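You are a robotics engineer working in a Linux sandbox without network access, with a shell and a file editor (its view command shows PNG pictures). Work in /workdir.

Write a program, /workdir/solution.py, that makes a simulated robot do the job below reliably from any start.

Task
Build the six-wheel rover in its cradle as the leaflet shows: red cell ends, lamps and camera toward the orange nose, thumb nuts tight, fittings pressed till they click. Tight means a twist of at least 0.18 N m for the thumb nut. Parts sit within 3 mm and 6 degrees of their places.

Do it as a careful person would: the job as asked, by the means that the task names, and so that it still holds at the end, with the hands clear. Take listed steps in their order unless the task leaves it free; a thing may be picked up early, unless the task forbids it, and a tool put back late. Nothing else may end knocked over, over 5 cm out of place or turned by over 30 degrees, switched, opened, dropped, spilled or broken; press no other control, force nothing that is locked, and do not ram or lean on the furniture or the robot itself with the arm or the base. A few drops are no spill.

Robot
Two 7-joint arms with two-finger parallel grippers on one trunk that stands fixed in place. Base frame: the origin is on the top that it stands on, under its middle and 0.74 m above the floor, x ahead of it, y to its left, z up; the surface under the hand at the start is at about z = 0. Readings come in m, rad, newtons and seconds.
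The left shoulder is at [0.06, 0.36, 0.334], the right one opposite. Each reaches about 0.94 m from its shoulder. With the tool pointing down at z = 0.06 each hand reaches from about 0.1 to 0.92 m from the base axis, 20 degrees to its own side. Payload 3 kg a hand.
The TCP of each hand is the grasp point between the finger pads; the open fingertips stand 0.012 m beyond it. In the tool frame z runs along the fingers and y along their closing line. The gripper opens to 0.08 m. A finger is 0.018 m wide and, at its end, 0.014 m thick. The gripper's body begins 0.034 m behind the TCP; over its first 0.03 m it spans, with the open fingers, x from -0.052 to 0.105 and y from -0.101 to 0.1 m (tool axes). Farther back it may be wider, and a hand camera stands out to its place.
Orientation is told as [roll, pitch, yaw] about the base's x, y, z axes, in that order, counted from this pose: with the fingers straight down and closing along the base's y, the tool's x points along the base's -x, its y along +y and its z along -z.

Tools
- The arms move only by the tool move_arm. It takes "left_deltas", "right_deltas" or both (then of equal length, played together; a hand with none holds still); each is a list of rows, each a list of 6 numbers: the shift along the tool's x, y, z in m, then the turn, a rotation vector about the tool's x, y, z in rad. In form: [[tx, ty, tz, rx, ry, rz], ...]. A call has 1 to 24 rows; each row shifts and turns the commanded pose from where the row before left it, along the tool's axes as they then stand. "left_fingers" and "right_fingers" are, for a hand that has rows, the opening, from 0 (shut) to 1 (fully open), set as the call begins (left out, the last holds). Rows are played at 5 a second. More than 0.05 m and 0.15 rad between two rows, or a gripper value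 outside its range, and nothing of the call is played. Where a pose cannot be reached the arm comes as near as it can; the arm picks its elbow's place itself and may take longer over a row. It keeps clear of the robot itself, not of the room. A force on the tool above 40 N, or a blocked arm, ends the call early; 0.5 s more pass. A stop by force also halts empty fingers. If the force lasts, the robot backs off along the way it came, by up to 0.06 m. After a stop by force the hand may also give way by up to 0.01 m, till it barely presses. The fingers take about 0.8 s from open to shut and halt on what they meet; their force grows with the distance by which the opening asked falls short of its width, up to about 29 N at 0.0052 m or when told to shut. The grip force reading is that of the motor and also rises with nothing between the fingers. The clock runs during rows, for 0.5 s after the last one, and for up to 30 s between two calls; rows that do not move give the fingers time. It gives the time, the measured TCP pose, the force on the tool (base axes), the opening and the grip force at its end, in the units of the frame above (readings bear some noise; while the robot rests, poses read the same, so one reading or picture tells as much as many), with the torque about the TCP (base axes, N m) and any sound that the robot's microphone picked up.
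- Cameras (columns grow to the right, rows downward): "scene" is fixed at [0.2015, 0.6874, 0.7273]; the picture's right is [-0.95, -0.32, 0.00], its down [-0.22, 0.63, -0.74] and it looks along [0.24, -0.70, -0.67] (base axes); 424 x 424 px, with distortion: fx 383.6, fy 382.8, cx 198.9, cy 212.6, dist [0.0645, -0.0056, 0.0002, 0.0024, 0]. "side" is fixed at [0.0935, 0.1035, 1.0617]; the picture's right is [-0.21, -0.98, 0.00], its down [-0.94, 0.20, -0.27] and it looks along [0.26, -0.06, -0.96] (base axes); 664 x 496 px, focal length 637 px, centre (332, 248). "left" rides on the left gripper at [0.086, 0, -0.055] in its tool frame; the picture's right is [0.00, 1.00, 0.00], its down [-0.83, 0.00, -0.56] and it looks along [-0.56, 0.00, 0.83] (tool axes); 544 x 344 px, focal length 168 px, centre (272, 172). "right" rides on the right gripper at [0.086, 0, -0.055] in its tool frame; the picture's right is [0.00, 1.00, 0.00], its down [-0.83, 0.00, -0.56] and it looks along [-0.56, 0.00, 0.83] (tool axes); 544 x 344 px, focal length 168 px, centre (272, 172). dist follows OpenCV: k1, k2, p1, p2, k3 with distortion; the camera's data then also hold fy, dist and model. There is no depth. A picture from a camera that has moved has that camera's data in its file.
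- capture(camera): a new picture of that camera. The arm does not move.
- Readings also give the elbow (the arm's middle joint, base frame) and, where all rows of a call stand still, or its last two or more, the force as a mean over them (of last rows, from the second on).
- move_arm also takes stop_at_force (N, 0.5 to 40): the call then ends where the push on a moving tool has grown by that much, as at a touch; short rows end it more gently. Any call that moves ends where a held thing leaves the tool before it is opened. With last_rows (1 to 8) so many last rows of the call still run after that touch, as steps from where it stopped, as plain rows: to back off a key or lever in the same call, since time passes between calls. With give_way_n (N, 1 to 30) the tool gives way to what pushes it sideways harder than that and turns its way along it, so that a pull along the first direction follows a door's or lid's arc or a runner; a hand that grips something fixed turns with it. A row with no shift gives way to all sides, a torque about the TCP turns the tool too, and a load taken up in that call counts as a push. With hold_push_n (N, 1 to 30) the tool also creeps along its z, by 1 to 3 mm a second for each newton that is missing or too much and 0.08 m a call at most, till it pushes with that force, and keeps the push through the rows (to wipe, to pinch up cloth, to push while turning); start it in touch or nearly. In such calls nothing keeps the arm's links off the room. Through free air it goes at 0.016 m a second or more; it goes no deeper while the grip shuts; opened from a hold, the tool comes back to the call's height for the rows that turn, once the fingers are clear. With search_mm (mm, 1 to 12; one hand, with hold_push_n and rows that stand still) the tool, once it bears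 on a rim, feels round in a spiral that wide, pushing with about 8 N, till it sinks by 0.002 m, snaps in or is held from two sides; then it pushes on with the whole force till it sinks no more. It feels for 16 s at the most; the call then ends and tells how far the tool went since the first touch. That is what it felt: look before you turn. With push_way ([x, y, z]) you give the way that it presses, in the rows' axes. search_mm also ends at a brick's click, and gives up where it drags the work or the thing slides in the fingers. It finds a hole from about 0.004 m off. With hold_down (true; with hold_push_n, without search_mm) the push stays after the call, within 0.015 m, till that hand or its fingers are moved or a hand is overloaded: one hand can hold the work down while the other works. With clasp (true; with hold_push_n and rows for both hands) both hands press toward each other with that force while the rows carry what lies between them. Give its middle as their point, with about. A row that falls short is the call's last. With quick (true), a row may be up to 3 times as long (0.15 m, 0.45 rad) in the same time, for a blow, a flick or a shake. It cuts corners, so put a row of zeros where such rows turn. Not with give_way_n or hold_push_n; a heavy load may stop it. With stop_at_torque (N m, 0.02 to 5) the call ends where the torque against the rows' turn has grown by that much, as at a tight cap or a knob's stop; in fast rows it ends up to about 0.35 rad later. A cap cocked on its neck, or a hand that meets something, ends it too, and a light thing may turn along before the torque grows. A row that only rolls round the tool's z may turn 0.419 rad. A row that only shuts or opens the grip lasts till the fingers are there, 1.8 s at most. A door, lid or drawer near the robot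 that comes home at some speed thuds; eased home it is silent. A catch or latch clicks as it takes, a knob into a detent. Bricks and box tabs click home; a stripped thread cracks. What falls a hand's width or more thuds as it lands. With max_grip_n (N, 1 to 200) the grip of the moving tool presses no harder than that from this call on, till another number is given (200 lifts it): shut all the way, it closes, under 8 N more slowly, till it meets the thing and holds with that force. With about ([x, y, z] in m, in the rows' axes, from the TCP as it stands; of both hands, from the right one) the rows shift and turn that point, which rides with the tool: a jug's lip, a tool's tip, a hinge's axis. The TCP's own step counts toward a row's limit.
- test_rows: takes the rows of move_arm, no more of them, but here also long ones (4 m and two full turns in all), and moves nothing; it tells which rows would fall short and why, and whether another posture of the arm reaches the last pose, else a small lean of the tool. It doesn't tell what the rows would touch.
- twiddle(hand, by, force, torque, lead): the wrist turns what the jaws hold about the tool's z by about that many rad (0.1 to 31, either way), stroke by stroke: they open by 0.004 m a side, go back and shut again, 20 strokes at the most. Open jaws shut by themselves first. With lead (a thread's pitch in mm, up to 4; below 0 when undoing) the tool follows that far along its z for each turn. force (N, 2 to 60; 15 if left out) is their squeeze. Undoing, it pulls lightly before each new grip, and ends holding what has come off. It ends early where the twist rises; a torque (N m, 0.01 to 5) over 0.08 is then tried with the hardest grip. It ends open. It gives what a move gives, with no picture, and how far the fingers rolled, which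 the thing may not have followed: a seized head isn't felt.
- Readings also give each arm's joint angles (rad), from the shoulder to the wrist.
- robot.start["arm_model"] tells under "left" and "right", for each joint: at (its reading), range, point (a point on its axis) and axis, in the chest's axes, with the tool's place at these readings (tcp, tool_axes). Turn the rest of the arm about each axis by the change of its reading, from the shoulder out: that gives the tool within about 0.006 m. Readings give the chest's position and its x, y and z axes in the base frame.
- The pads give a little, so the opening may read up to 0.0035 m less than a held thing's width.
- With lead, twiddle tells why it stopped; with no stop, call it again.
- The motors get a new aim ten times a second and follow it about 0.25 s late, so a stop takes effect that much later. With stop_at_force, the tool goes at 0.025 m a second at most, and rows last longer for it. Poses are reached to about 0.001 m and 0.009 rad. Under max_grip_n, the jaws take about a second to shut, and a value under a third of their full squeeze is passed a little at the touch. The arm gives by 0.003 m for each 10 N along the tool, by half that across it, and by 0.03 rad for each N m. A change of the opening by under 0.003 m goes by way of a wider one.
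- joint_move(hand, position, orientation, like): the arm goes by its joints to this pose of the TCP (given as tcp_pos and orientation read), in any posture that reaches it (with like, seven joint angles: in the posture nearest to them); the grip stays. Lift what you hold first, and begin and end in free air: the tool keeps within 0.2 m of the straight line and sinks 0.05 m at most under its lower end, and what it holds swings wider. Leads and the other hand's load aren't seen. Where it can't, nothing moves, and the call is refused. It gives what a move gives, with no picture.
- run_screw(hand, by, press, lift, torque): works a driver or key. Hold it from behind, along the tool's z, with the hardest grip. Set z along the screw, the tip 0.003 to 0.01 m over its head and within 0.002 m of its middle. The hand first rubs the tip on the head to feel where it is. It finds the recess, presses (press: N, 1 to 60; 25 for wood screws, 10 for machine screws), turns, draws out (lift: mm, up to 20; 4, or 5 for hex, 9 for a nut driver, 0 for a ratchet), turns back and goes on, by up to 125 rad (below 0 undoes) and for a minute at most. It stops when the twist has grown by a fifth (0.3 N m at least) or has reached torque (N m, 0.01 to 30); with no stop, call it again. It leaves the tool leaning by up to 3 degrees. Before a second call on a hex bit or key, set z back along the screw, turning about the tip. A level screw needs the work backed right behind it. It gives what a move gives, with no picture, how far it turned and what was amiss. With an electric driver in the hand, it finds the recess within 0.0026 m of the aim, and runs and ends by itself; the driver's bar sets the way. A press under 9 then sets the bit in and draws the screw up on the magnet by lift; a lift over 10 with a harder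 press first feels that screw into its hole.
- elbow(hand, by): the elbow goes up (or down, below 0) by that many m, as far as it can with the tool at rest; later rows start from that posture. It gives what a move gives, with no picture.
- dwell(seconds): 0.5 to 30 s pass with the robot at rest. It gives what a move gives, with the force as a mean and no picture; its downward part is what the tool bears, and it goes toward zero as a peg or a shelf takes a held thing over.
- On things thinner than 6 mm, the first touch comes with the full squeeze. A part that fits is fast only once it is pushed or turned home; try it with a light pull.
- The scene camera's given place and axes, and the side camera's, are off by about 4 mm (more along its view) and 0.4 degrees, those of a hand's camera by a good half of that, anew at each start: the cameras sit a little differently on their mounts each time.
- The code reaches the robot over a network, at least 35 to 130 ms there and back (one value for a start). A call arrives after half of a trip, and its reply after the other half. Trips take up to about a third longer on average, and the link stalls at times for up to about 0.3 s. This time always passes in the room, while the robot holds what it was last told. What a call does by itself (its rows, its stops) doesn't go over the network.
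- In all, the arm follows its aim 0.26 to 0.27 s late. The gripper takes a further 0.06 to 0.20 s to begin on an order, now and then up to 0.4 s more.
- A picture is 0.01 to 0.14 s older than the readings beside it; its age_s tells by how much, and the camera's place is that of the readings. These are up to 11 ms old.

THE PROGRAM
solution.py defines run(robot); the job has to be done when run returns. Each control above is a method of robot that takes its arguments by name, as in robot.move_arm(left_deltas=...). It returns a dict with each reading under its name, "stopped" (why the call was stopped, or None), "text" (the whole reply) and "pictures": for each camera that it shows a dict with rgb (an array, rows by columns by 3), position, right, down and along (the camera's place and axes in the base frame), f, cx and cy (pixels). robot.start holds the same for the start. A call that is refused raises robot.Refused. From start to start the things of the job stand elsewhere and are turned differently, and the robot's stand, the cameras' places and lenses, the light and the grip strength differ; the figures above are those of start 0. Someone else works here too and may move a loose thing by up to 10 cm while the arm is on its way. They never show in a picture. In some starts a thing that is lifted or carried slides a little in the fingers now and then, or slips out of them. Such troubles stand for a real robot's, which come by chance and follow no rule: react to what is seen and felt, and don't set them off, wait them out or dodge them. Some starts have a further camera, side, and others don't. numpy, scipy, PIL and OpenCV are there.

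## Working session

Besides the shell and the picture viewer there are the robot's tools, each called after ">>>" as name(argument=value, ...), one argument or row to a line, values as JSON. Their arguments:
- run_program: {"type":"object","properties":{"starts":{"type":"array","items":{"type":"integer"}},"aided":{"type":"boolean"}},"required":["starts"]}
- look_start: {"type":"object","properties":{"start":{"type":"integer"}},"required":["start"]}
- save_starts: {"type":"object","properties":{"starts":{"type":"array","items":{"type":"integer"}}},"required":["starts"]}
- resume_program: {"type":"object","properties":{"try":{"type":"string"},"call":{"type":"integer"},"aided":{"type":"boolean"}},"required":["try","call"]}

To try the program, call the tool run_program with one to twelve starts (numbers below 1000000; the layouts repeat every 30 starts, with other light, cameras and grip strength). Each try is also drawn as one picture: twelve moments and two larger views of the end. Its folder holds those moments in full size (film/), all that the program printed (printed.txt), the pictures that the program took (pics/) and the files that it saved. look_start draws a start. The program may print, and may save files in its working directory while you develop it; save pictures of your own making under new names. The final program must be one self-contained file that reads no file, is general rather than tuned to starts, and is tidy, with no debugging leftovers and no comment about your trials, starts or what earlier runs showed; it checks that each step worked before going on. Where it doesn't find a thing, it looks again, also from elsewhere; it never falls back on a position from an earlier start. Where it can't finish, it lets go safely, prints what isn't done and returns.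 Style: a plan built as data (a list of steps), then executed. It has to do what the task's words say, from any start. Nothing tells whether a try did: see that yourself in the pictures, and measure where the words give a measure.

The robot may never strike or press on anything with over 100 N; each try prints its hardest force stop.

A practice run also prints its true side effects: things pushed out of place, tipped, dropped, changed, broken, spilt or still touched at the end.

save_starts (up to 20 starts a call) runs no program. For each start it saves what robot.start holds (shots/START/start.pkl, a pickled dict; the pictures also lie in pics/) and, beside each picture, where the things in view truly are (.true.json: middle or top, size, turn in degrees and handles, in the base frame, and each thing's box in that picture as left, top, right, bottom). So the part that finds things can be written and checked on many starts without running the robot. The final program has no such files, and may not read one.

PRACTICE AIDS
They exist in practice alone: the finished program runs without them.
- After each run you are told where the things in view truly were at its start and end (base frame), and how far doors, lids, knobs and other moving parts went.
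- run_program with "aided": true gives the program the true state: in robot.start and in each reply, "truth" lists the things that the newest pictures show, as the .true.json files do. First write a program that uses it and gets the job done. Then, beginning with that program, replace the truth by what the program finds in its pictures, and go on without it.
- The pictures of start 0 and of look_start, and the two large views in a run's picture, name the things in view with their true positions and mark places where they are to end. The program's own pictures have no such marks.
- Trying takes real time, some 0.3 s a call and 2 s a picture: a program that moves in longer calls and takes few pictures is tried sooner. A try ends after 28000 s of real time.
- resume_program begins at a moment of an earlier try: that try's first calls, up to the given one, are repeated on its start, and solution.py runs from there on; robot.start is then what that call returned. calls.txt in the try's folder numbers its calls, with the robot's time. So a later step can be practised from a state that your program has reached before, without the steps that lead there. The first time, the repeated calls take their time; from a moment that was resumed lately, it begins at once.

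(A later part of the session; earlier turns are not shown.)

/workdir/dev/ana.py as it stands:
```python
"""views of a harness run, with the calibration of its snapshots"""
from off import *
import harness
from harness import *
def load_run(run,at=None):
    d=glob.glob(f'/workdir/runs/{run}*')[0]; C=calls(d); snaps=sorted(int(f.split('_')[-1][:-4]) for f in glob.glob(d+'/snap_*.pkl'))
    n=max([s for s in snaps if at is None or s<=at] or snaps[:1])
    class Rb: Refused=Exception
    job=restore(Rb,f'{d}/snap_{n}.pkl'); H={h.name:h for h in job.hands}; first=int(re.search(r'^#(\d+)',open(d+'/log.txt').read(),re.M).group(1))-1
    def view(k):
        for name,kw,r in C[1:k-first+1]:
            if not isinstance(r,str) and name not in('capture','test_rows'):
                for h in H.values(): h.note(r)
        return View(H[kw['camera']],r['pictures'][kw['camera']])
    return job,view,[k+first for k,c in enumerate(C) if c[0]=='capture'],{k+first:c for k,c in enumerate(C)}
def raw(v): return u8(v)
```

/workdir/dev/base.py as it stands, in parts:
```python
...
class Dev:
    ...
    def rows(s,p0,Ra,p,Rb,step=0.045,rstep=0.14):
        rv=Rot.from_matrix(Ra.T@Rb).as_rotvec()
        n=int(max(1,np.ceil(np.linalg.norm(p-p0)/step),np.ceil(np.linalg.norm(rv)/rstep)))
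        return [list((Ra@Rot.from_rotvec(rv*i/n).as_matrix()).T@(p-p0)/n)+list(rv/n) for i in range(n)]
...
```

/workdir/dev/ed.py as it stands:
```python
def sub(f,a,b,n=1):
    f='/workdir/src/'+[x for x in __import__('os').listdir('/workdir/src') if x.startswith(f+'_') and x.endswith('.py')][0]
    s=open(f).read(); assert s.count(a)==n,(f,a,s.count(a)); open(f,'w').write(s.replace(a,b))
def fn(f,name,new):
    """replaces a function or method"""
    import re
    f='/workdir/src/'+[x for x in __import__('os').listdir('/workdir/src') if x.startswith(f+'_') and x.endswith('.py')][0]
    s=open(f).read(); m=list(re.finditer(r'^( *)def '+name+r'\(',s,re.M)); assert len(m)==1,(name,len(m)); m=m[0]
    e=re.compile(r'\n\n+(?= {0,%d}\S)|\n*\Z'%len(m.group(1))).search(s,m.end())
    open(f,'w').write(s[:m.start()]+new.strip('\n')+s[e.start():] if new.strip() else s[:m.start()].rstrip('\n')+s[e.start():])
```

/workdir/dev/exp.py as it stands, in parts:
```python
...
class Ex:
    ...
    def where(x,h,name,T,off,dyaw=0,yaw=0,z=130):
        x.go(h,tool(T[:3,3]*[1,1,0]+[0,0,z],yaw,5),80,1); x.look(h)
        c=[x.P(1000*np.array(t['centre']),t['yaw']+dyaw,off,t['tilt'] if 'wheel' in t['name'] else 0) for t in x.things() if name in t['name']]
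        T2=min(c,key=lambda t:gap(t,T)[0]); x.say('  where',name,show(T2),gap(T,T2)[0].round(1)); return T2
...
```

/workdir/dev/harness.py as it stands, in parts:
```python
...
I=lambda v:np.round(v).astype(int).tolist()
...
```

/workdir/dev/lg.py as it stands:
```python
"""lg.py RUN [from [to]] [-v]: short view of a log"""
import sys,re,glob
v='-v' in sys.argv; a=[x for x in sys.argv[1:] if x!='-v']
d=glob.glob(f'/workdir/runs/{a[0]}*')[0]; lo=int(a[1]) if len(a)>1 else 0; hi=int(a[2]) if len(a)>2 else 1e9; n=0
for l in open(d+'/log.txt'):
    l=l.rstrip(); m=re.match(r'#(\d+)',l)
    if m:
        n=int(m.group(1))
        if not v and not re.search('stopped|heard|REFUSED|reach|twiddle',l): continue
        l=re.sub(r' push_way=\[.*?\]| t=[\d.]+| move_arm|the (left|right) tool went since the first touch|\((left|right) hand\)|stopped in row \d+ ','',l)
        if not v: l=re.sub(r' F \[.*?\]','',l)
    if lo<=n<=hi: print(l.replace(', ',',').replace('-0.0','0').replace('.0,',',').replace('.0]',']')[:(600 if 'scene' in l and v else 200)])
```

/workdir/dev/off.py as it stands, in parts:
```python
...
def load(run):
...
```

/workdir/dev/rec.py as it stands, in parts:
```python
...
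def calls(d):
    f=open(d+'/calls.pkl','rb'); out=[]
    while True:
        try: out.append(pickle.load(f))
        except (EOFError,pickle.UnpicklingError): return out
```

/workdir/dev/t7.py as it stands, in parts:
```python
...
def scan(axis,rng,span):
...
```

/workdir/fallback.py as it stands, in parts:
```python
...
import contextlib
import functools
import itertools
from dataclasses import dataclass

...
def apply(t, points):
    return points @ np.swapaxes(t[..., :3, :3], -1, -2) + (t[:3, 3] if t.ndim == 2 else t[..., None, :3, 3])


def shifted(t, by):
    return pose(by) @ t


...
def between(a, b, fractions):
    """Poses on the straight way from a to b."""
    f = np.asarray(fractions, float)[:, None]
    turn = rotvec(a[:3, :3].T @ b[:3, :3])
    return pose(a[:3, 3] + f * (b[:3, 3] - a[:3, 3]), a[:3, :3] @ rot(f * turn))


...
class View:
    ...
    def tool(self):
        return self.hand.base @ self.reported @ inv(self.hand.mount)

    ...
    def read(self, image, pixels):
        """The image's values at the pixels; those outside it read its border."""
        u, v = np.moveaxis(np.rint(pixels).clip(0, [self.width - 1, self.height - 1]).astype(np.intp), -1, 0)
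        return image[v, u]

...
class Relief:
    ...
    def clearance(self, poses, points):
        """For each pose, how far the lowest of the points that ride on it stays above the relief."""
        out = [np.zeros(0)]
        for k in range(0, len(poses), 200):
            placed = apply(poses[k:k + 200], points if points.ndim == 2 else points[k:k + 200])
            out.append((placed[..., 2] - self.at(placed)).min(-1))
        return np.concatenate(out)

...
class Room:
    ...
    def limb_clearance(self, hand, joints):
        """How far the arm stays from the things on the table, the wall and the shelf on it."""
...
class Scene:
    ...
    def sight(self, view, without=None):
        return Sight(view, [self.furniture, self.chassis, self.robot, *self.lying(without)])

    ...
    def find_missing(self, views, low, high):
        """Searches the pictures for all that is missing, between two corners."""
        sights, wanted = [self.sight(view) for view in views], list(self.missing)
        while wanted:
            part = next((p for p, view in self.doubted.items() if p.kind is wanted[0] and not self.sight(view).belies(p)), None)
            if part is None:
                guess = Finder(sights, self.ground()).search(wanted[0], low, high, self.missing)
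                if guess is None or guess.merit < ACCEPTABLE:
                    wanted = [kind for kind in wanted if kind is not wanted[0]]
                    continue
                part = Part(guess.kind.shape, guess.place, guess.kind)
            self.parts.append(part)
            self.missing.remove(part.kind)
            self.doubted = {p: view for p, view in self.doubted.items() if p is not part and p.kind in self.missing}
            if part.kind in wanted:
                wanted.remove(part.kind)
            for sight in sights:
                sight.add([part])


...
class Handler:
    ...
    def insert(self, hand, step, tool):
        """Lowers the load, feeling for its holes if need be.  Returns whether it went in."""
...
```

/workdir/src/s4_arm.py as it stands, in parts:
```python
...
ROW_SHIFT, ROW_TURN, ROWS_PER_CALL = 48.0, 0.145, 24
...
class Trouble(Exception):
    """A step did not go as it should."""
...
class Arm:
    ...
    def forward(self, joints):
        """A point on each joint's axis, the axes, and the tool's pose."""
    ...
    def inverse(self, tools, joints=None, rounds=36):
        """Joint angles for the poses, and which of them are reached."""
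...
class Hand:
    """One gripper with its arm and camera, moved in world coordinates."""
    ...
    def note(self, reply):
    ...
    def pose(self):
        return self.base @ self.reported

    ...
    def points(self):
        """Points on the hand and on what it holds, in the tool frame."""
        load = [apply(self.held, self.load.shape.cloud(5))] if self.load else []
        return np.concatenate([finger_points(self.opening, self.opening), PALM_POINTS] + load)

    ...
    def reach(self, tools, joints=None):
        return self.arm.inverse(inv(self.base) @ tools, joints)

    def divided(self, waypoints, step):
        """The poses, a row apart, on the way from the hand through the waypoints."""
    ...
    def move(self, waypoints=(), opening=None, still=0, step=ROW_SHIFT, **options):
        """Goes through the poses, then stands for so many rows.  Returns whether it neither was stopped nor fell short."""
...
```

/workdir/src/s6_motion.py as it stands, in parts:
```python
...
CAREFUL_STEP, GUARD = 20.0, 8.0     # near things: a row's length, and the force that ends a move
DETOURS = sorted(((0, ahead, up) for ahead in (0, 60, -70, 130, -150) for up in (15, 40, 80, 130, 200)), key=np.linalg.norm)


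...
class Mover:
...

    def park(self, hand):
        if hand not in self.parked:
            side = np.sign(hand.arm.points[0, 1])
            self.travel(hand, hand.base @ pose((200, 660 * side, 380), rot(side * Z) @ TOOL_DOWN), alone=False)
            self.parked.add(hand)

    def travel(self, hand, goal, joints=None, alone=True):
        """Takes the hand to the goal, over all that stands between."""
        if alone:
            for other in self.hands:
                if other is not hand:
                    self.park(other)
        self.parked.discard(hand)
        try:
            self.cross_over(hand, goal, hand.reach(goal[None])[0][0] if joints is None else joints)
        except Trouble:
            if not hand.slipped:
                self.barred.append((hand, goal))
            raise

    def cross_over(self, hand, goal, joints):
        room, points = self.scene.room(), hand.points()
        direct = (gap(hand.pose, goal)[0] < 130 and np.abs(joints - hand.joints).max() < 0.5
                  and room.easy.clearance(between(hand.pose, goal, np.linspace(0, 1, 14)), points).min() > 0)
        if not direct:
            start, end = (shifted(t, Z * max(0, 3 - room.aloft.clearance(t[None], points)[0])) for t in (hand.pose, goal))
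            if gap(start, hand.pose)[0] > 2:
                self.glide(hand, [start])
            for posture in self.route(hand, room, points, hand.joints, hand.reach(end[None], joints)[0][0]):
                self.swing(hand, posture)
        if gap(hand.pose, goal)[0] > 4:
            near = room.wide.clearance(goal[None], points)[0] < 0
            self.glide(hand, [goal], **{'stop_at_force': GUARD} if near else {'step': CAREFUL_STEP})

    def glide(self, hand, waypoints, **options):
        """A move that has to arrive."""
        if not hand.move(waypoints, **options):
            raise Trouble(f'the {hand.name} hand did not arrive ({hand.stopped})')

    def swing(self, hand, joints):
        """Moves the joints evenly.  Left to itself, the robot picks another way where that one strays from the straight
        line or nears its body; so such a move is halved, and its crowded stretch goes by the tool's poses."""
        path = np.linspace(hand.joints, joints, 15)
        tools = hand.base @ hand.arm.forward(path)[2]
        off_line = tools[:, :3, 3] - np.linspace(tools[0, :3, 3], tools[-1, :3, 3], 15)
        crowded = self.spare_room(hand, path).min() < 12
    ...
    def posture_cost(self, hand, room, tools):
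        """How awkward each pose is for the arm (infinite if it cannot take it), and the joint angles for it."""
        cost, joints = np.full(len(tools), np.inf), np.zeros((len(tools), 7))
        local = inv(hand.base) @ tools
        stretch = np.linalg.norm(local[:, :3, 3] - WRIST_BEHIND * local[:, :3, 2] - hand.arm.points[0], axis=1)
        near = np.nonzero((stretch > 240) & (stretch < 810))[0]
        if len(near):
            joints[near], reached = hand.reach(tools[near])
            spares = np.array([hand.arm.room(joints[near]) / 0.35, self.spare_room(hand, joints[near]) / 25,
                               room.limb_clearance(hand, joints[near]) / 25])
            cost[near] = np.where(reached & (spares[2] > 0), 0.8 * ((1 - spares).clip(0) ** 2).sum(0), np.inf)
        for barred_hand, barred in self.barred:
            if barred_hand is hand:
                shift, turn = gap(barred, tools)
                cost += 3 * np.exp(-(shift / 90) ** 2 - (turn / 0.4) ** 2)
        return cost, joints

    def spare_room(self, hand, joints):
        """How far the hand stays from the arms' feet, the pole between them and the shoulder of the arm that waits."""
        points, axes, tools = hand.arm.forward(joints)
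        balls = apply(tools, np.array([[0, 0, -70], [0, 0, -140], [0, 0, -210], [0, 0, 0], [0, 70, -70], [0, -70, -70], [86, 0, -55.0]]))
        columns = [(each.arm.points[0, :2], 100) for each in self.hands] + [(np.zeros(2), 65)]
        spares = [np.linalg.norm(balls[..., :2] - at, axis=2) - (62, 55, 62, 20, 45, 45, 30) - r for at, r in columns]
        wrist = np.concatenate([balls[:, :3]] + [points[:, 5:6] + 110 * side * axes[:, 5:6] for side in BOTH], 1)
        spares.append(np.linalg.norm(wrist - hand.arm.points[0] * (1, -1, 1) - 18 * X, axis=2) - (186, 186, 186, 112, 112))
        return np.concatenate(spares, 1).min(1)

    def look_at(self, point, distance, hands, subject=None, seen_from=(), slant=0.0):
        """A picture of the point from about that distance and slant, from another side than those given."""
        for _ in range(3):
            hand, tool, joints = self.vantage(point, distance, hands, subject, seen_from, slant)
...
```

```bash
cd /workdir && cat > /tmp/c5.py <<'EOF'
import sys; sys.path.insert(0,'/workdir/dev')
from ana import *
from scipy.optimize import least_squares
job,view,pics,C=load_run('028_start14',216); L,R=job.hands
S=pickle.load(open('/workdir/runs/029_start14/scan.pkl','rb'))
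D,RP=pickle.load(open('/tmp/D.pkl','rb'))
print(len(S),len(D),np.bincount([d[2] for d in D]))
# moving arm points in a common frame (mirror so that the waiting shoulder is at +y)
def geo(arm,Q,other,Qo,m):
    P,A,T=arm.forward(Q); Po,Ao,_=other.forward(Qo); M=np.array([1,m,1.])
    return P,A,T,Po,Ao
qA=np.array([-1.1,-0.73,-0.03,2.61,-0.02,1.26,-0.12])
G1=geo(R.arm,np.array([s[3] for s in S]),L.arm,np.array([s[1] for s in S]),1)
G2=geo(L.arm,np.array([d[1] for d in D]),R.arm,np.tile(qA,(len(D),1)),1)
def segd(p,a,b):
    u=b-a; t=(((p-a[:,None])*u[:,None]).sum(-1)/(u*u).sum(-1)[:,None]).clip(0,1); return np.linalg.norm(p-a[:,None]-t[...,None]*u[:,None],axis=-1)
def terms(x,G):
    P,A,T,Po,Ao=G; a,b=Po[:,0]+x[0]*Ao[:,1],Po[:,0]+x[1]*Ao[:,1]
    tp=lambda pts:apply(T,np.array(pts,float))
    fore=P[:,3:4]+np.linspace(0,0.8,7)[:,None]*(P[:,5:6]-P[:,3:4])
    wr=P[:,5:6]+np.array([x[2],0,x[3]])[:,None]*A[:,5:6]
    ax=tp([(0,0,-x[4]),(0,0,-207),(0,0,-160),(0,0,-110)]); palm=tp([(0,70,-70),(0,-70,-70),(0,0,-70)])
    return np.stack([segd(fore,a,b).min(1)-x[5],segd(wr,a,b).min(1)-x[6],segd(ax,a,b).min(1)-x[7],segd(palm,a,b).min(1)-x[8]],1)
took=np.array([s[4] for s in S]); dev=np.array([s[5] for s in S]); y=np.array([s[2][1,3] for s in S])
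ok=took&(dev<0.12); bad=(~took)&(y>200)
c=np.array([d[2] for d in D]); sh=np.array([d[3] for d in D])
x0=np.array([70,-70,50,-50,240,140,140,140,120,30.])
def res(x):
    m1=terms(x,G1).min(1)-x[9]; m2=terms(x,G2).min(1)
    return np.r_[np.minimum(m1[ok],0),np.maximum(m1[bad],0),np.where(c==1,m2+sh*0.7,np.minimum(m2+sh,0)),0.03*(x-x0)]
r=least_squares(res,x0,loss='soft_l1',f_scale=3); x=r.x; print(x.round())
m1=terms(x,G1); m2=terms(x,G2)
print('ok',np.sort(m1.min(1)[ok])[:12].round(),'bad',np.sort(m1.min(1)[bad])[::-1][:12].round(),np.bincount(m1.argmin(1)[bad],minlength=4))
print('rows hit',np.percentile((m2.min(1)+0.7*sh)[c==1],[0,10,50,90,100]).round(),np.bincount(m2.argmin(1)[c==1],minlength=4),'free',np.sort((m2.min(1)+sh)[c!=1])[:8].round())
q=np.array([[0.7,1.06,0.79,1.39,-0.6,1.12,2.07]]); print(terms(x,geo(R.arm,q,L.arm,qA[None],1)).round())
for s,t in zip(S,m1):
    if not s[4] and s[2][1,3]<200: print(s[0],I(s[2][:3,3]),s[3].round(1),t.round(),job.mover.spare_room(R,s[3][None]).round())
EOF
python /tmp/c5.py
```

```text
877 263 [ 82 149  32]
[ 67. -96.  70. -29. 236. 140. 132. 129. 105.  -6.]
ok [-20. -15. -15. -15. -13. -12. -11. -10.  -9.  -9.  -8.  -8.] bad [12.  9.  9.  6.  6.  5.  3. -2. -2. -2. -4. -4.] [ 0 40  9  5]
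rows hit [-14.  -7.   0.  11.  49.] [ 0 79 70  0] free [-15. -11.  -9.  -7.  -6.  -3.  -2.  -1.]
[[ 59. -26.  20.  98.]]
A [120, 150, 130] [ 1.2  0.2  0.3  2.6  0.2 -0.1  1.3] [231. 200. 107.  67.] [8.]
A [120, 150, 130] [ 1.2  0.2  0.3  2.6  0.2 -0.1  0.2] [231. 200. 107. 116.] [2.]
A [120, 150, 130] [ 1.2  0.2  0.3  2.6  0.2 -0.1 -1.2] [231. 200. 107.  83.] [-6.]
B [120, 150, 130] [ 1.2  0.2  0.3  2.6  0.2 -0.1  1.3] [180. 132.  72.  44.] [8.]
B [120, 150, 130] [ 1.2  0.2  0.3  2.6  0.2 -0.1  0.2] [180. 132.  72.  63.] [2.]
B [120, 150, 130] [ 1.2  0.2  0.3  2.6  0.2 -0.1 -1.2] [180. 133.  72.  79.] [-6.]
C [120, 150, 130] [ 1.2  0.2  0.3  2.6  0.2 -0.1  1.3] [186. 133.  83.  57.] [8.]
C [120, 150, 130] [ 1.2  0.2  0.3  2.6  0.2 -0.1  0.2] [186. 133.  83.  67.] [2.]
C [120, 150, 130] [ 1.2  0.2  0.3  2.6  0.2 -0.1 -1.2] [186. 134.  83.  95.] [-6.]
```

```bash
cd /workdir && cat >> /tmp/c5.py <<'EOF'
print('----'); print(L.arm.axes.round(1).tolist(),R.arm.axes.round(1).tolist())
for nm,G,good,hit,off in(('jm',G1,ok,bad,0),('rows',G2,c!=1,c==1,1)):
    def res(x):
        m=terms(x,G).min(1); return np.r_[np.minimum(m+sh*off,0)[good] if off else np.minimum(m[good],0),(m+sh*0.7)[hit] if off else np.maximum(m[hit],0),0.03*(x-x0)]
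    r=least_squares(res,x0,loss='soft_l1',f_scale=3); print(nm,r.x.round(),np.abs(r.fun[:-10]).max().round(),np.abs(r.fun[:-10]).mean().round(2))
for x in ([85,-85,55,-55,240,140,138,132,115,0],[95,-95,70,-70,240,135,125,125,110,0],[80,-80,50,-50,240,140,145,135,115,0]):
    m1=terms(x,G1).min(1); m2=terms(x,G2).min(1)
    print(x,'ok',np.sort(m1[ok])[:30:5].round(),'bad',np.sort(m1[bad])[::-1][:30:5].round(),'rows hit',np.percentile((m2+0.7*sh)[c==1],[0,10,50,90,97,100]).round())
EOF
python /tmp/c5.py | sed -n '/----/,$p'
```

```text
----
[[0.0, 0.0, -1.0], [-0.1, 1.0, 0.0], [0.3, 0.0, -1.0], [-0.1, 1.0, 0.0], [-0.9, -0.1, 0.5], [-0.1, 1.0, 0.0], [0.0, 0.0, 1.0]] [[0.0, 0.0, 1.0], [-1.0, 0.2, 0.0], [-0.0, -0.1, 1.0], [-0.6, 0.8, 0.1], [0.7, 0.6, -0.4], [-0.6, 0.8, 0.0], [-0.0, 0.0, -1.0]]
jm [ 99. -85.  36. -50. 240. 140. 159. 123. 102.  30.] 13.0 0.16
rows [  27.  -70.   50. -112.  232.  140.   97.  168.  120.   30.] 43.0 3.0
[85, -85, 55, -55, 240, 140, 138, 132, 115, 0] ok [-17.  -8.  -2.  -1.  -0.   3.] bad [ 19.  10.   4.  -2.  -7. -10.] rows hit [-55. -50. -31. -17.  -9.   3.]
[95, -95, 70, -70, 240, 135, 125, 125, 110, 0] ok [-17.  -8.  -5.  -1.  -0.   1.] bad [ 16.  12.   4.  -2.  -6. -11.] rows hit [-66. -57. -36. -19. -11.  -6.]
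[80, -80, 50, -50, 240, 140, 145, 135, 115, 0] ok [-18.  -7.  -2.  -1.   0.   2.] bad [ 21.   9.   6.  -1.  -7. -10.] rows hit [-52. -48. -29. -15.  -8.   5.]
```

```bash
cd /workdir && cat > /tmp/c6.py <<'EOF'
exec(open('/tmp/c5.py').read().split('def segd')[0])
took=np.array([s[4] for s in S]); dev=np.array([s[5] for s in S]); nm=np.array([s[0] for s in S])
ok=took&(dev<0.12)&(nm=='B'); bad=(~took)&(nm=='B')
P,A,T,Po,Ao=G1
balls=np.concatenate([apply(T,np.array([[0,0,-70],[0,0,-140],[0,0,-230],[0,0,0],[0,70,-70],[0,-70,-70],[86,0,-55.0]])),P[:,5:6]+60*np.array([1,-1])[:,None]*A[:,5:6],P[:,3:4]+np.array([0,.3,.6])[:,None]*(P[:,5:6]-P[:,3:4])],1)
rad=np.array([62,55,62,20,45,45,30,70,70,70,70,70])
d=balls-L.arm.points[0]; d[...,1]=(np.abs(d[...,1])-90).clip(0); d[...,2]=d[...,2].clip(0)
sh_=np.linalg.norm(d,axis=2)-75-rad
col=np.linalg.norm((balls-L.arm.points[0])[...,:2],axis=2)-100-rad
own=np.linalg.norm((balls-R.arm.points[0])[...,:2],axis=2)-100-rad
pole=np.linalg.norm(balls[...,:2],axis=2)-65-rad
for n,a in(('sh',sh_),('col',col),('own',own),('pole',pole)): print(n,a[ok].min(0).round())
for k in np.nonzero(bad)[0]: print(I(T[k,:3,3]),T[k,:3,2].round(1),[(a[k].min().round().item(),a[k].argmin().item()) for a in(sh_,col,own[:,:9],pole)])
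EOF
python /tmp/c6.py
```

```text
877 263 [ 82 149  32]
sh [-55. -36. -18. -15. -43.   4. -68. -18.  59. 197. 107.  42.]
col [-26.   6.  -1.  -7. -36.  -6. -21. -64.  56. 254. 157.  64.]
own [ 203.  210.  194.  245.  162.  151.  156.  113.  110. -169. -121.  -24.]
pole [ -7.  -0.  -7.  35. -41.  29. -61. -85.  24.  11. -13. -28.]
[240, 280, 130] [ 0. -0. -1.] [(-30.0, 7), (-6.0, 6), (410.0, 7), (21.0, 10)]
[200, 280, 230] [-0. -0. -1.] [(-51.0, 6), (-33.0, 6), (400.0, 7), (3.0, 10)]
[260, 400, 130] [-0.  0. -1.] [(-25.0, 7), (-47.0, 7), (530.0, 7), (16.0, 9)]
[240, 400, 230] [ 0. -0. -1.] [(-11.0, 6), (-64.0, 7), (525.0, 7), (11.0, 9)]
[120, 150, 130] [ 0.   0.4 -0.9] [(-15.0, 4), (41.0, 4), (172.0, 8), (-99.0, 7)]
[160, 280, 130] [ 0.   0.4 -0.9] [(-86.0, 6), (-35.0, 4), (306.0, 8), (-14.0, 11)]
[260, 400, 130] [-0.   0.4 -0.9] [(-36.0, 7), (-24.0, 7), (447.0, 8), (33.0, 9)]
[240, 280, 130] [-0. -0. -1.] [(-30.0, 7), (-17.0, 4), (410.0, 7), (21.0, 10)]
[200, 280, 230] [ 0.  0. -1.] [(-41.0, 4), (-54.0, 4), (400.0, 7), (3.0, 10)]
[260, 400, 130] [ 0.  0. -1.] [(-25.0, 7), (-47.0, 7), (530.0, 7), (16.0, 9)]
[220, 400, 230] [ 0.  0. -1.] [(-21.0, 4), (-80.0, 7), (521.0, 7), (4.0, 9)]
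[120, 150, 130] [ 0.   0.4 -0.9] [(-2.0, 4), (63.0, 4), (172.0, 8), (-99.0, 7)]
[180, 280, 130] [ 0.   0.4 -0.9] [(-61.0, 4), (-47.0, 4), (309.0, 8), (-1.0, 11)]
[260, 400, 130] [ 0.   0.4 -0.9] [(-36.0, 7), (-24.0, 7), (447.0, 8), (33.0, 9)]
[240, 280, 130] [ 0.  0. -1.] [(-30.0, 7), (8.0, 7), (410.0, 7), (21.0, 10)]
[180, 280, 230] [ 0.  0. -1.] [(-33.0, 4), (-18.0, 0), (396.0, 7), (-6.0, 10)]
[260, 400, 130] [ 0. -0. -1.] [(-26.0, 7), (-47.0, 7), (530.0, 7), (16.0, 9)]
[220, 400, 230] [-0. -0. -1.] [(-13.0, 7), (-80.0, 7), (521.0, 7), (5.0, 9)]
[120, 150, 130] [ 0.   0.4 -0.9] [(24.0, 0), (73.0, 5), (172.0, 8), (-99.0, 7)]
[120, 280, 130] [ 0.   0.4 -0.9] [(-74.0, 0), (-37.0, 0), (304.0, 8), (-38.0, 11)]
[260, 400, 130] [-0.   0.4 -0.9] [(-36.0, 7), (-24.0, 7), (447.0, 8), (33.0, 9)]
```

```bash
cd /workdir && cat > /tmp/c7.py <<'EOF'
import sys; sys.path.insert(0,'/workdir/dev')
from ana import *
rad=np.array([62,55,62,20,45,45,30,55,55,55,55,55])
def terms(h,o,Q,parkA=True):
    P,A,T=h.arm.forward(Q)
    balls=np.concatenate([apply(T,np.array([[0,0,-70],[0,0,-140],[0,0,-230],[0,0,0],[0,70,-70],[0,-70,-70],[86,0,-55.0]])),P[:,5:6]+60*np.array([1,-1])[:,None]*A[:,5:6],P[:,3:4]+np.array([0,.3,.6])[:,None]*(P[:,5:6]-P[:,3:4])],1)
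    Po,Ao,_=o.arm.forward(o.joints[None]); d=balls-Po[0,0]; d=d-(d@Ao[0,1]).clip(-90,90)[...,None]*Ao[0,1]
    sh=np.linalg.norm(d,axis=2)-75-rad
    col=np.linalg.norm((balls-o.arm.points[0])[...,:2],axis=2)-100-rad
    own=(np.linalg.norm((balls-h.arm.points[0])[...,:2],axis=2)-100-rad)[:,:9]
    d=balls-P[:,:1]; d=d-(d*A[:,1:2]).sum(-1).clip(-90,90)[...,None]*A[:,1:2]; osh=(np.linalg.norm(d,axis=2)-75-rad)[:,:9]
    pole=np.linalg.norm(balls[...,:2],axis=2)-55-rad
    return [(int(a.min()),int(a.min(0).argmin())) for a in(sh,col,own,osh,pole)]
lo=[]
for d in sorted(glob.glob('/workdir/runs/02[78]_*')):
    run=d.split('/')[-1]; C=calls(d)
    if 'arm_model' not in C[0][2]: continue
    class Rb: start=C[0][2]
    H={n:Hand(Rb,n) for n in('left','right')}; t=0
    for k,(name,kw,r) in enumerate(C[1:],1):
        if name=='joint_move':
            h=H[kw['hand']]; o=[x for x in H.values() if x is not h][0]; q=np.array(kw['like']); tm=terms(h,o,np.linspace(h.joints,q,12)); dq=np.abs(q-h.joints).max()
            if isinstance(r,str): print(run,k,'REF',terms(h,o,q[None]),q.round(1))
            else:
                dev=np.abs(np.array(r[h.name+'_joint angles'])-q).max()
                if dev>0.45: print(run,k,'dev %.1f'%dev,tm,q.round(1))
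                else: lo.append([a for a,_ in tm])
        if not isinstance(r,str) and name not in('capture','test_rows'):
            for h in H.values(): h.note(r)
print(len(lo)); print(np.sort(np.array(lo),0)[:8].T)
EOF
python /tmp/c7.py | cut -c1-170 | awk '{k=$1" "$3" "$4" "$5" "$6" "$7; if(!(k in s)){s[k]=1; print}}' | head -50
```

```text
028_start1 57 REF [(8, 7), (61, 7), (416, 8), (438, 8), (73, 10)] [ 1.2  0.6  0.   1.8  0.   0.9 -1.6]
028_start1 115 REF [(-14, 8), (48, 8), (474, 7), (496, 7), (80, 9)] [ 1.2  0.7  0.   1.5  0.   0.9 -1.4]
028_start1 261 REF [(-19, 7), (34, 7), (457, 8), (482, 8), (80, 10)] [ 1.2  0.7  0.1  1.5  0.3  0.7 -1.1]
028_start1 272 REF [(-8, 7), (30, 4), (489, 8), (517, 8), (95, 9)] [ 1.1  0.9  0.2  1.3  0.5  0.8 -1. ]
028_start11 165 REF [(-15, 8), (43, 8), (506, 7), (530, 7), (80, 9)] [ 1.2  0.8  0.   1.3  0.2  1.3 -2.5]
028_start11 170 REF [(-8, 8), (49, 8), (456, 8), (478, 8), (79, 9)] [ 1.2  0.7  0.   1.6 -0.   0.8 -1.4]
028_start14 218 REF [(-30, 7), (27, 6), (464, 8), (486, 8), (69, 9)] [ 1.3  0.7 -0.   1.5  0.   0.9  1.8]
028_start14 222 REF [(-17, 7), (22, 6), (476, 7), (476, 7), (116, 10)] [ 1.   0.8  0.4  1.4 -0.2  1.   1.9]
028_start2 50 REF [(-13, 7), (46, 7), (540, 7), (562, 7), (76, 9)] [ 1.2  1.  -0.   1.  -0.   1.1 -2.5]
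028_start2 96 REF [(-14, 7), (35, 7), (482, 8), (507, 8), (83, 9)] [1.2 0.8 0.1 1.4 0.3 0.9 0.2]
028_start3 502 REF [(63, 6), (32, 4), (255, 7), (276, 8), (-63, 8)] [ 1.5  0.1  0.   2.4  0.   0.6 -2.2]
028_start3 555 REF [(74, 6), (16, 2), (315, 8), (366, 3), (-1, 11)] [ 1.4 -0.   0.1  1.8 -0.2  1.8 -2.9]
028_start3 557 REF [(60, 6), (4, 2), (307, 8), (296, 3), (-26, 11)] [ 2.6 -0.1 -1.   1.8 -0.3  1.8 -2.8]
028_start4 50 REF [(-3, 7), (48, 6), (490, 8), (519, 8), (92, 9)] [1.1 0.9 0.1 1.3 0.4 0.9 1.5]
028_start4 54 REF [(-8, 7), (27, 6), (467, 8), (494, 8), (96, 9)] [1.1 0.8 0.2 1.4 0.5 0.8 0.6]
028_start4 56 REF [(-14, 7), (33, 4), (401, 8), (426, 8), (90, 10)] [ 1.   0.8  0.3  1.7  0.9  0.4 -1.7]
028_start4 67 REF [(-15, 7), (32, 4), (401, 8), (426, 8), (90, 10)] [ 1.   0.8  0.3  1.7  0.9  0.4 -1.7]
028_start4 74 REF [(-7, 7), (29, 7), (477, 8), (502, 7), (77, 10)] [ 1.2  0.7  0.1  1.5  0.1  0.9 -1.4]
028_start4 141 REF [(-4, 7), (47, 6), (490, 8), (518, 8), (92, 9)] [1.1 0.9 0.1 1.3 0.4 0.9 1.5]
028_start4 177 REF [(-15, 7), (33, 4), (401, 8), (426, 8), (90, 10)] [ 1.   0.8  0.3  1.7  0.9  0.4 -1.7]
028_start4 316 REF [(-2, 7), (49, 6), (491, 8), (519, 8), (92, 9)] [1.1 0.9 0.1 1.3 0.4 0.9 1.5]
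028_start6 111 REF [(-7, 8), (29, 5), (412, 7), (437, 7), (66, 10)] [ 1.2  0.6  0.1  1.8  0.2  0.6 -0.8]
028_start6 263 REF [(-2, 2), (20, 6), (404, 8), (426, 7), (55, 10)] [ 1.3  0.5 -0.   1.8 -0.   0.8  1.3]
751
[[ -7  -6  -6  -5  -3  -3  -2  -2]
 [ 12  12  12  16  16  17  19  20]
 [ 40  41  53  55  62  63  66  66]
 [ 20  23  24  38  61  63  67  77]
 [-39 -37 -25 -21 -20 -13 -12 -11]]
```

```bash
cd /workdir && cat > /tmp/p1.py <<'EOF'
import sys; sys.path.insert(0,'/workdir/dev')
from ed import *
sub('s1','import functools\n','import functools\nimport heapq\n')
sub('s6',"""DETOURS = sorted(((0, ahead, up) for ahead in (0, 60, -70, 130, -150) for up in (15, 40, 80, 130, 200)), key=np.linalg.norm)
""","""DETOURS = np.array(list(itertools.product((0, 80, -80, 160), (0, 110), (20, 80, 180))))    # ahead, to the arm's own side, up
PARKED = np.array([0, -1.1, 0, 2.0, 0, 1.5, 0])     # the hand is high up, and the shoulder shows the table its narrow side
HAND_BALLS = np.array([(0, 0, -70, 62), (0, 0, -140, 55), (0, 0, -230, 62), (0, 0, 0, 20), (0, 70, -70, 45), (0, -70, -70, 45), (86, 0, -55, 30)])
""")
fn('s6','park','''
    def park(self, hand):
        if hand not in self.parked:
            self.travel(hand, hand.base @ hand.arm.forward(PARKED[None])[2][0], PARKED, alone=False)
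            self.parked.add(hand)
''')
fn('s6','cross_over','''
    def cross_over(self, hand, goal, joints):
        def care(tool, relief):
            return {'stop_at_force': GUARD} if relief.clearance(tool[None], points)[0] < 0 else {'step': CAREFUL_STEP}

        room, points = self.scene.room(), hand.points()
        direct = (gap(hand.pose, goal)[0] < 130 and np.abs(joints - hand.joints).max() < 0.5
                  and room.easy.clearance(between(hand.pose, goal, np.linspace(0, 1, 14)), points).min() > 0)
        if not direct:
            start, end = (shifted(t, Z * max(0, 3 - room.aloft.clearance(t[None], points)[0])) for t in (hand.pose, goal))
            if gap(start, hand.pose)[0] > 2:
                self.glide(hand, [start], **care(hand.pose, room.easy))
            self.swing(hand, self.route(hand, room, hand.joints, hand.reach(end[None], joints)[0][0]))
        if gap(hand.pose, goal)[0] > 4:
            self.glide(hand, [goal], **care(goal, room.wide))
''')
fn('s6','glide','''
    def glide(self, hand, waypoints, **options):
        """A move that has to arrive; if it does not, the hand goes back the way it came."""
        poses = hand.divided(waypoints, ROW_SHIFT)
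        if not hand.move(waypoints, **options):
            trouble = Trouble(f'the {hand.name} hand did not arrive ({hand.stopped})')
            shifts, turns = gap(np.array(poses), hand.pose)
            if not hand.slipped:
                hand.move(poses[:max(1, np.argmin(shifts + 200 * turns))][::-1], stop_at_force=GUARD)
            raise trouble
''')
fn('s6','swing','''
    def swing(self, hand, postures):
        """Moves the joints evenly through the postures; if the robot will not, the tool takes the same way by rows."""
        stages = [postures[0]] + [stage for leg in itertools.pairwise(postures) for stage in self.stages(hand, *leg)]
        for k, joints in enumerate(stages[1:]):
            if not hand.swing(joints):
                path = np.concatenate([np.linspace(*leg, 7)[1:] for leg in itertools.pairwise(stages[k:])])
                return self.glide(hand, hand.base @ hand.arm.forward(path)[2])
            if hand.stopped:
                raise Trouble(f'the {hand.name} hand was stopped ({hand.stopped})')

    def stages(self, hand, first, last):
        """Divides a move of the joints till the tool keeps near a straight line; else the robot picks a way of its own."""
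        path = np.linspace(first, last, 15)
        points = hand.arm.forward(path)[2][:, :3, 3]
        off_line = points - np.linspace(points[0], points[-1], 15)
        if np.linalg.norm(off_line, axis=1).max() > 140 or (points[:, 2] < points[[0, -1], 2].min() - 35).any():
            return self.stages(hand, first, path[7]) + self.stages(hand, path[7], last)
        return [last]
''')
fn('s6','route','''
    def route(self, hand, room, first, last):
        """Postures from the first to the last, between which neither the hand, its load nor the arm comes near anything."""
        def spares(path):
            over_things = room.aloft.clearance(hand.base @ hand.arm.forward(path)[2], points)
            return np.c_[over_things, room.limb_clearance(hand, path), self.spare_room(hand, path) - 15]

        def is_free(a, b):
            spare = spares(np.linspace(a, b, 25))
            return (spare > np.linspace(*spare[[0, -1]].clip(max=0), 25) - 6).all()

        points = hand.points()
        if is_free(first, last):
            return [first, last]
        seeds = np.repeat(np.linspace(first, last, 3), len(DETOURS), 0)
        detours = np.tile(DETOURS * (1, np.sign(hand.arm.points[0, 1]), 1), (3, 1))
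        vias, reached = hand.arm.inverse(pose(detours) @ hand.arm.forward(seeds)[2], seeds)
        postures = np.r_[[first, last], vias[reached & (spares(vias).min(1) > 0)]]
        efforts = 0.6 + np.linalg.norm(postures[:, None] - postures, axis=2)
        queue, visited = [(0.0, 0.0, [0])], set()
        while queue:
            _, effort, way = heapq.heappop(queue)
            if way[-1] not in visited and (len(way) == 1 or is_free(*postures[way[-2:]])):
                if way[-1] == 1:
                    return postures[way]
                visited.add(way[-1])
                for k, more in enumerate(effort + efforts[way[-1]]):
                    heapq.heappush(queue, (more + efforts[k, 1] * (k != 1), more, way + [k]))
        raise Trouble(f'there is no free way for the {hand.name} hand')
''')
sub('s6',"cost[near] = np.where(reached & (spares[2] > 0), 0.8","cost[near] = np.where(reached & (spares.min(0) > 0), 0.8")
sub('s6',"""                cost += 3 * np.exp(-(shift / 90) ** 2 - (turn / 0.4) ** 2)
        return cost, joints""","""                cost += 3 * np.exp(-(shift / 90) ** 2 - (turn / 0.4) ** 2)
        return np.where(cost < 5, cost, np.inf), joints""")
fn('s6','spare_room','''
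    def spare_room(self, hand, joints):
        """How far the arm stays from both arms' feet, the pole between them and the shoulder of the arm that waits."""
        points, axes, tools = hand.arm.forward(joints)
        wrist = [points[:, 5:6] + 60 * side * axes[:, 5:6] for side in BOTH]
        forearm = [points[:, 3:4] + f * (points[:, 5:6] - points[:, 3:4]) for f in (0, 0.3, 0.6)]
        balls = np.concatenate([apply(tools, HAND_BALLS[:, :3])] + wrist + forearm, 1)
        radii, own = np.r_[HAND_BALLS[:, 3], [55] * 5], hand.arm.points[0]
        x, y, z = np.moveaxis(balls - own * (1, -1, 1), -1, 0)
        spares = [np.hypot(x, y) - 100 - radii, np.linalg.norm([x, (np.abs(y) - 90).clip(0), z.clip(0)], axis=0) - 80 - radii,
                  np.linalg.norm(balls[..., :2], axis=2) - 55 - radii, (np.linalg.norm((balls - own)[..., :2], axis=2) - 100 - radii)[:, :-3]]
        return np.concatenate(spares, 1).min(1)
''')
sub('s9',"""        sights, wanted = [self.sight(view) for view in views], list(self.missing)
        while wanted:""","""        sights, wanted = [self.sight(view) for view in views], list(self.missing)
        while wanted and sights:""")
EOF
python /tmp/p1.py && sed -i "s/^    watch(Mover,'swing'.*/    watch(Mover,'route',after=lambda r,m,h,*a:len(r)>2 and say('  route via',len(r)-2))/" dev/harness.py && cat dev/plan.py | head -60
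```

```text
"""plays the plan offline on recorded detections"""
from data import *
from s10_planning import *
from s4_arm import Hand
K={k.name:k for k in CONTENTS}
tl=lambda T:np.arccos(-T[2,2].clip(-1,1))/DEG
def setup(run):
    n=int(run.split('start')[-1])
    class Rb: start=pickle.load(open(f'/workdir/shots/{n%30}/start.pkl','rb'))
    hands=[Hand(Rb,h) for h in('left','right')]
    for h in hands: h.base=inv(station(n))
    sc=Scene(hands); sc.unseen=[]; sc.parts=[Part(K[a].shape,T,K[a]) for a,T in pickle.load(open(f'/workdir/v/det_{run}.pkl','rb'))]; return sc,Mover(Rb,hands,sc)
def play(run,verbose):
    sc,mv=setup(run); T0=time.time(); line=[]; I=lambda v:v.round().astype(int).tolist()
    def take(c,p): h=c.hand; h.load=p; h.held=inv(c.tool)@c.place; h.reported=inv(h.base)@c.tool; return h
    def free(p,pl,chain):
        b=[x for x in pl.blockers(p) if x not in chain]
        if b and len(chain)<2: return f' BLOCKER'+aside(b[0],chain+[p])
        t=time.time(); c=pl.shove(p)
        if not c: return f' NO SHOVE {I(p.middle)}'
        a=p.middle; p.place=c.place; return f' SHOVE {p.kind.name} {I(a)}->{I(p.middle)} c={c.cost:.1f} tilt {tl(c.tool):.0f} {time.time()-t:.0f}s'
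    def aside(p,chain):
        pl=Planner(mv,sc,p.kind); c=pl.pick(p.place,sc.room(p))
        if not c: return free(p,pl,chain)
        h=take(c,p); d=pl.put_down(h,c.width,[x.middle for x in chain]); h.load=None; a=p.middle
        if not d: return f" NO PUT {p.kind.name} {I(a)} c={c.cost:.1f} t{tl(c.tool):.0f} w={c.width:.0f} {p.place[2].round(1)}"
        p.place=d.place
        return f' aside {p.kind.name} {I(a)} c={c.cost:.1f} ->{I(p.middle)}'
    for st in PLAN:
        t=time.time(); seat=([p.place for p in sc.parts if p.kind is st.on]+[pose()])[0]@st.seat; txt=''; tot=0; B=Body(st.kind.shape,seat)
        for p in sc.loose():
            for k in range(3):
                if p.kind is st.kind or np.linalg.norm((p.middle-seat[:3,3])[:2])>170: break
                under=Relief().with_bodies([p]).grown(3,3).clearance(seat[None],st.kind.cloud)[0]<0
                if under or not Planner(mv,sc,p.kind).pick(p.place,sc.room(p,added=[B])): txt+=' AHEAD'+aside(p,[])
                else: break
        pl=Planner(mv,sc,st.kind,seat); t1=time.time()-t
        for k in range(6):
            opts=[(pl.pick(p.place,sc.room(p)),p) for p in sc.loose() if p.kind is st.kind]; p=opts[0][1]; opts=[o for o in opts if o[0]]
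            if not opts: txt+=free(p,pl,[]); continue
            c,p=min(opts,key=lambda o:o[0].cost); h=take(c,p); tot=tot or c.cost
            txt+=f' [{h.name[0]} {I(p.middle)} c={c.cost:.1f} t{tl(c.tool):.0f} w={c.width:.0f}]'
            f=pl.fitting(h,c.width)
            if f: txt+=f' fit {f.cost:.1f} t{tl(f.tool):.0f} g={I(inv(h.held)[:3,3])}'; h.load=None; break
            d=pl.put_down(h,c.width); h.load=None
            if not d: txt+=' NO PUT'; tot=99; break
            p.place=d.place; txt+=f' put t{tl(d.tool):.0f}'
        else: tot=99
        p.place=seat; p.built=True; line.append(f'{tot:.1f}'+'*'*k)
        if verbose or tot>6 or k>2 or any(c.isupper() for c in txt): print(f'{run[4:]} {st.kind.name} {t1:.1f}+{time.time()-t-t1:.1f}s',txt)
    print(run[4:],' '.join(line),'%.0fs'%(time.time()-T0),flush=True)
if __name__=='__main__':
    if sys.argv[1]=='v':
        for k in dict.fromkeys(CONTENTS): t=time.time(); g=grasps_of(k); table_costs(k); print(k.name,len(g.tools),'%.1fs'%(time.time()-t),end='; ')
        print()
    for r in sys.argv[2:] or RUNS: play(r,sys.argv[1]=='v')
```

```bash
cd /workdir && python dev/lg.py 028_start0 56 95 -v | cut -c1-170 | grep -v "joint_move\|scene"; python dev/lg.py 028_start6 140 156 -v | cut -c1-170
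```

```text
#57 right=1 -> [205.8,246.9,96.7] F [0.3,-0.2,0.4] op 79.8
#58 pic 22 right
  guess cell [-270,-178,9] up [ 0.   -0.14  0.99] m 1.00 s 0.97 lead 999
> take cell right c=1.57 tilt 13 w=18.0 g=[-8,0,18] at [-271,-177,0] up [ 0.   -0.14  0.99]
#59 right=1 f=0.3 -> [206,246.6,96.4] F [0.2,0,-0.6] op 24.6
#60 right=1 -> [206,247.4,117.2] F [-0.2,0.7,0.1] op 24.6
#61 right=7 -> [173.5,257.6,94.5] F [-0.3,0.2,0.4] op 24.6
#62 right=2 -> [173.9,257.5,62.6] F [-0.5,-0.6,0] op 24.6
#63 pic 23 right
  fit take sup 0.89 [-0.7,-0.8,0,0,0,-0.5]
#64 right=2 stop_at_force=5.0 -> [172.6,259.2,35.1] F [0.5,0.8,0.2] op 24.6 right hand out of reach,approached as far as the arm can: row 2 (row 2: the arm would meet the
#65 right=1 f=0.308 -> [172.4,259.1,35] F [-0.9,0.6,-0.4] op 24.6
#66 right=2 stop_at_force=8.0 -> [174.5,258.4,62.4] F [0.6,0.2,0.4] op 24.6
!! In step 2,cell at x = 40 mm: the fingers did not get down to the cell.
== #66 step 2,cell at x = 40 mm cpu 42
#67 right=1 -> [173.6,257.6,94.3] F [-0.3,1.6,-0.6] op 24.6
#68 right=7 -> [246.4,272.4,93.4] F [0.5,-0.4,0.1] op 24.6
#70 right=14 -> [227.7,271.2,92.7] F [-0.6,-0.6,0.4] op 24.6
#71 right=1 -> [227,270.2,87.6] F [-0.2,1.1,1.2] op 24.6
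#72 pic 24 right
#73 right=1 -> [226.7,270,91.6] F [0.3,0.1,0.2] op 24.6
#76 pic 25 right
  guess cell [-270,-178,9] up [01  0.49  0.87] m 1.00 s 0.89 lead 999
> take cell right c=2.03 tilt 10 w=18.0 g=[-8,0,18] at [-270,-178,0] up [01 01  1.  ]
#77 right=1 f=0.45 -> [174.7,260.5,105.4] F [-0.1,-0.1,-0.4] op 36.3
#78 right=3 -> [176.5,260.7,63.1] F [0,0.1,0.7] op 36.3
#79 pic 26 right
  fit take sup 0.91 [-0.3,-1,0,0,0,0]
#80 right=2 stop_at_force=5.0 -> [175.8,262.6,31.4] F [0,0.2,0.6] op 36.3 right hand out of reach,approached as far as the arm can: row 2 (row 2: the arm would meet the r
#81 right=1 f=0.454 -> [175.8,262.6,31.5] F [-0.6,0.1,-0.4] op 36.3
#82 right=2 stop_at_force=8.0 -> [175.8,260.9,62.2] F [-0.7,0.6,-0.7] op 36.3
!! In step 2,cell at x = 40 mm: the fingers did not get down to the cell.
== #82 step 2,cell at x = 40 mm cpu 43
#83 right=1 -> [176.6,260.3,91] F [0.9,0.2,-0.2] op 36.3
#84 right=4 -> [285,303.4,94.8] F [0.4,-0.6,0] op 36.3
#86 pic 27 right
#88 pic 28 right
  guess cell [-317,40,19] up [01 -0.12  0.99] m 1.00 s 0.93 lead 999
> take cell right c=2.55 tilt 2 w=64.0 g=[0,9,7] at [-310,35,20] up [01  0.99 -0.14]
#89 right=1 f=0.938 -> [381.5,307.7,115.3] F [-0.2,0.1,0.6] op 75.2
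#90 right=3 -> [387.5,317.1,73.9] F [0.7,0.8,-0.1] op 75.2
#91 pic 29 right
  fit take sup 0.90 [-0.6,0.6,0,0,0,0.4]
#92 right=2 stop_at_force=5.0 -> [387.5,318.1,26.5] F [0.9,-0.5,0.1] op 75.2
#93 right=1 f=0.0 -> [387.6,318.3,26.9] F [0.1,0.2,0.7] op 64.2
#94 right=1 stop_at_force=16.0 -> [387.5,318.2,52.1] F [0,0,0.3] op 0.1 : the held thing left the tool; the commanded pose is now the measured one
!! In step 2,cell at x = 40 mm: the right hand was stopped: stopped in row 1 (right hand): the held thing left the tool; the commanded pose is now the measured one.
== #94 step 2,cell at x = 40 mm cpu 45
  lose cell [-318,41,19] unload
#95 right=1 stop_at_force=16.0 -> [387.3,317.6,81.9] F [0.3,-0.1,0.2] op 0.1
#140 joint_move  -> [591.9,-358.9,165.7] F [0,-0.2,-0.1] op 74.9
#141 right=2 stop_at_force=8.0 -> [593.5,-359.6,73.7] F [0.1,0.1,-0.2] op 74.9
#142 pic 42 right
  fit take sup 0.55 [0,-1.2,0,0,-0.1,0.8]
#143 right=2 stop_at_force=5.0 -> [590.2,-365.8,32.5] F [-1,-0.2,0.4] op 74.9
#144 right=1 f=0.0 -> [590.2,-365.8,32.6] F [-0.6,-0.1,0.1] op 57.1
#145 right=1 stop_at_force=16.0 -> [590.1,-366.1,57.6] F [-0.4,-0.6,-0.5] op 57.1
> offer right c=0.49 tilt 10 w=56.8 g=[0,26,15] at [-71,35,36] up [0. 0. 1.]
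#146 right=2 -> [588.8,-365.8,111.2] F [0.1,-0.5,-1.2] op 57.1
#147 joint_move  -> [494.3,-334.9,305.2] F [0.1,0,-0.3] op 57.1
#148 joint_move  -> [425.8,-262.2,309.7] F [1.3,0.3,-0.3] op 57.1
#149 joint_move  -> [410.5,22.4,110] F [-0.6,1.3,-0.7] op 57.1
#150 right=1 stop_at_force=8.0 -> [411.4,22.7,91.4] F [0.7,0,-0.6] op 57.1
#151 pic 43 right
  fit fitted sup 0.47 [0.4,0,0,0,1.1,0]
  fit fitted sup 0.67 [2.8,0.2,-2,-0.2,-1.2,0.3]
  fit measure_rover sup 0.58 [0.7,-0.3,0,0,0,0.1]
#152 right=1 stop_at_force=8.0 -> [406.7,21.3,68.8] F [0,-0.4,0.5] op 57.1 : force
!! In step 3,blue wheel at x = -70 mm: the right hand did not arrive (stopped in row 1 (right hand): the force on the tool changed by as much as was asked; the commanded 
== #152 step 3,blue wheel at x = -70 mm cpu 51
> put right c=0.23 tilt 9 w=56.8 g=[0,23,13] at [-59,-168,17] up [0. 0. 1.]
#153 right=1 -> [406.6,21.3,107] F [0.1,1.2,-0.6] op 57.1
#154 joint_move  -> [351.7,34.5,124] F [-0.7,0.6,-0.2] op 57.1
#155 joint_move  -> [192.6,29.7,108.7] F [0.1,-0.6,-0.5] op 57.1
#156 right=2 stop_at_force=8.0 -> [193.2,30.2,50.6] F [0.1,-0.9,-0.3] op 57.1
```

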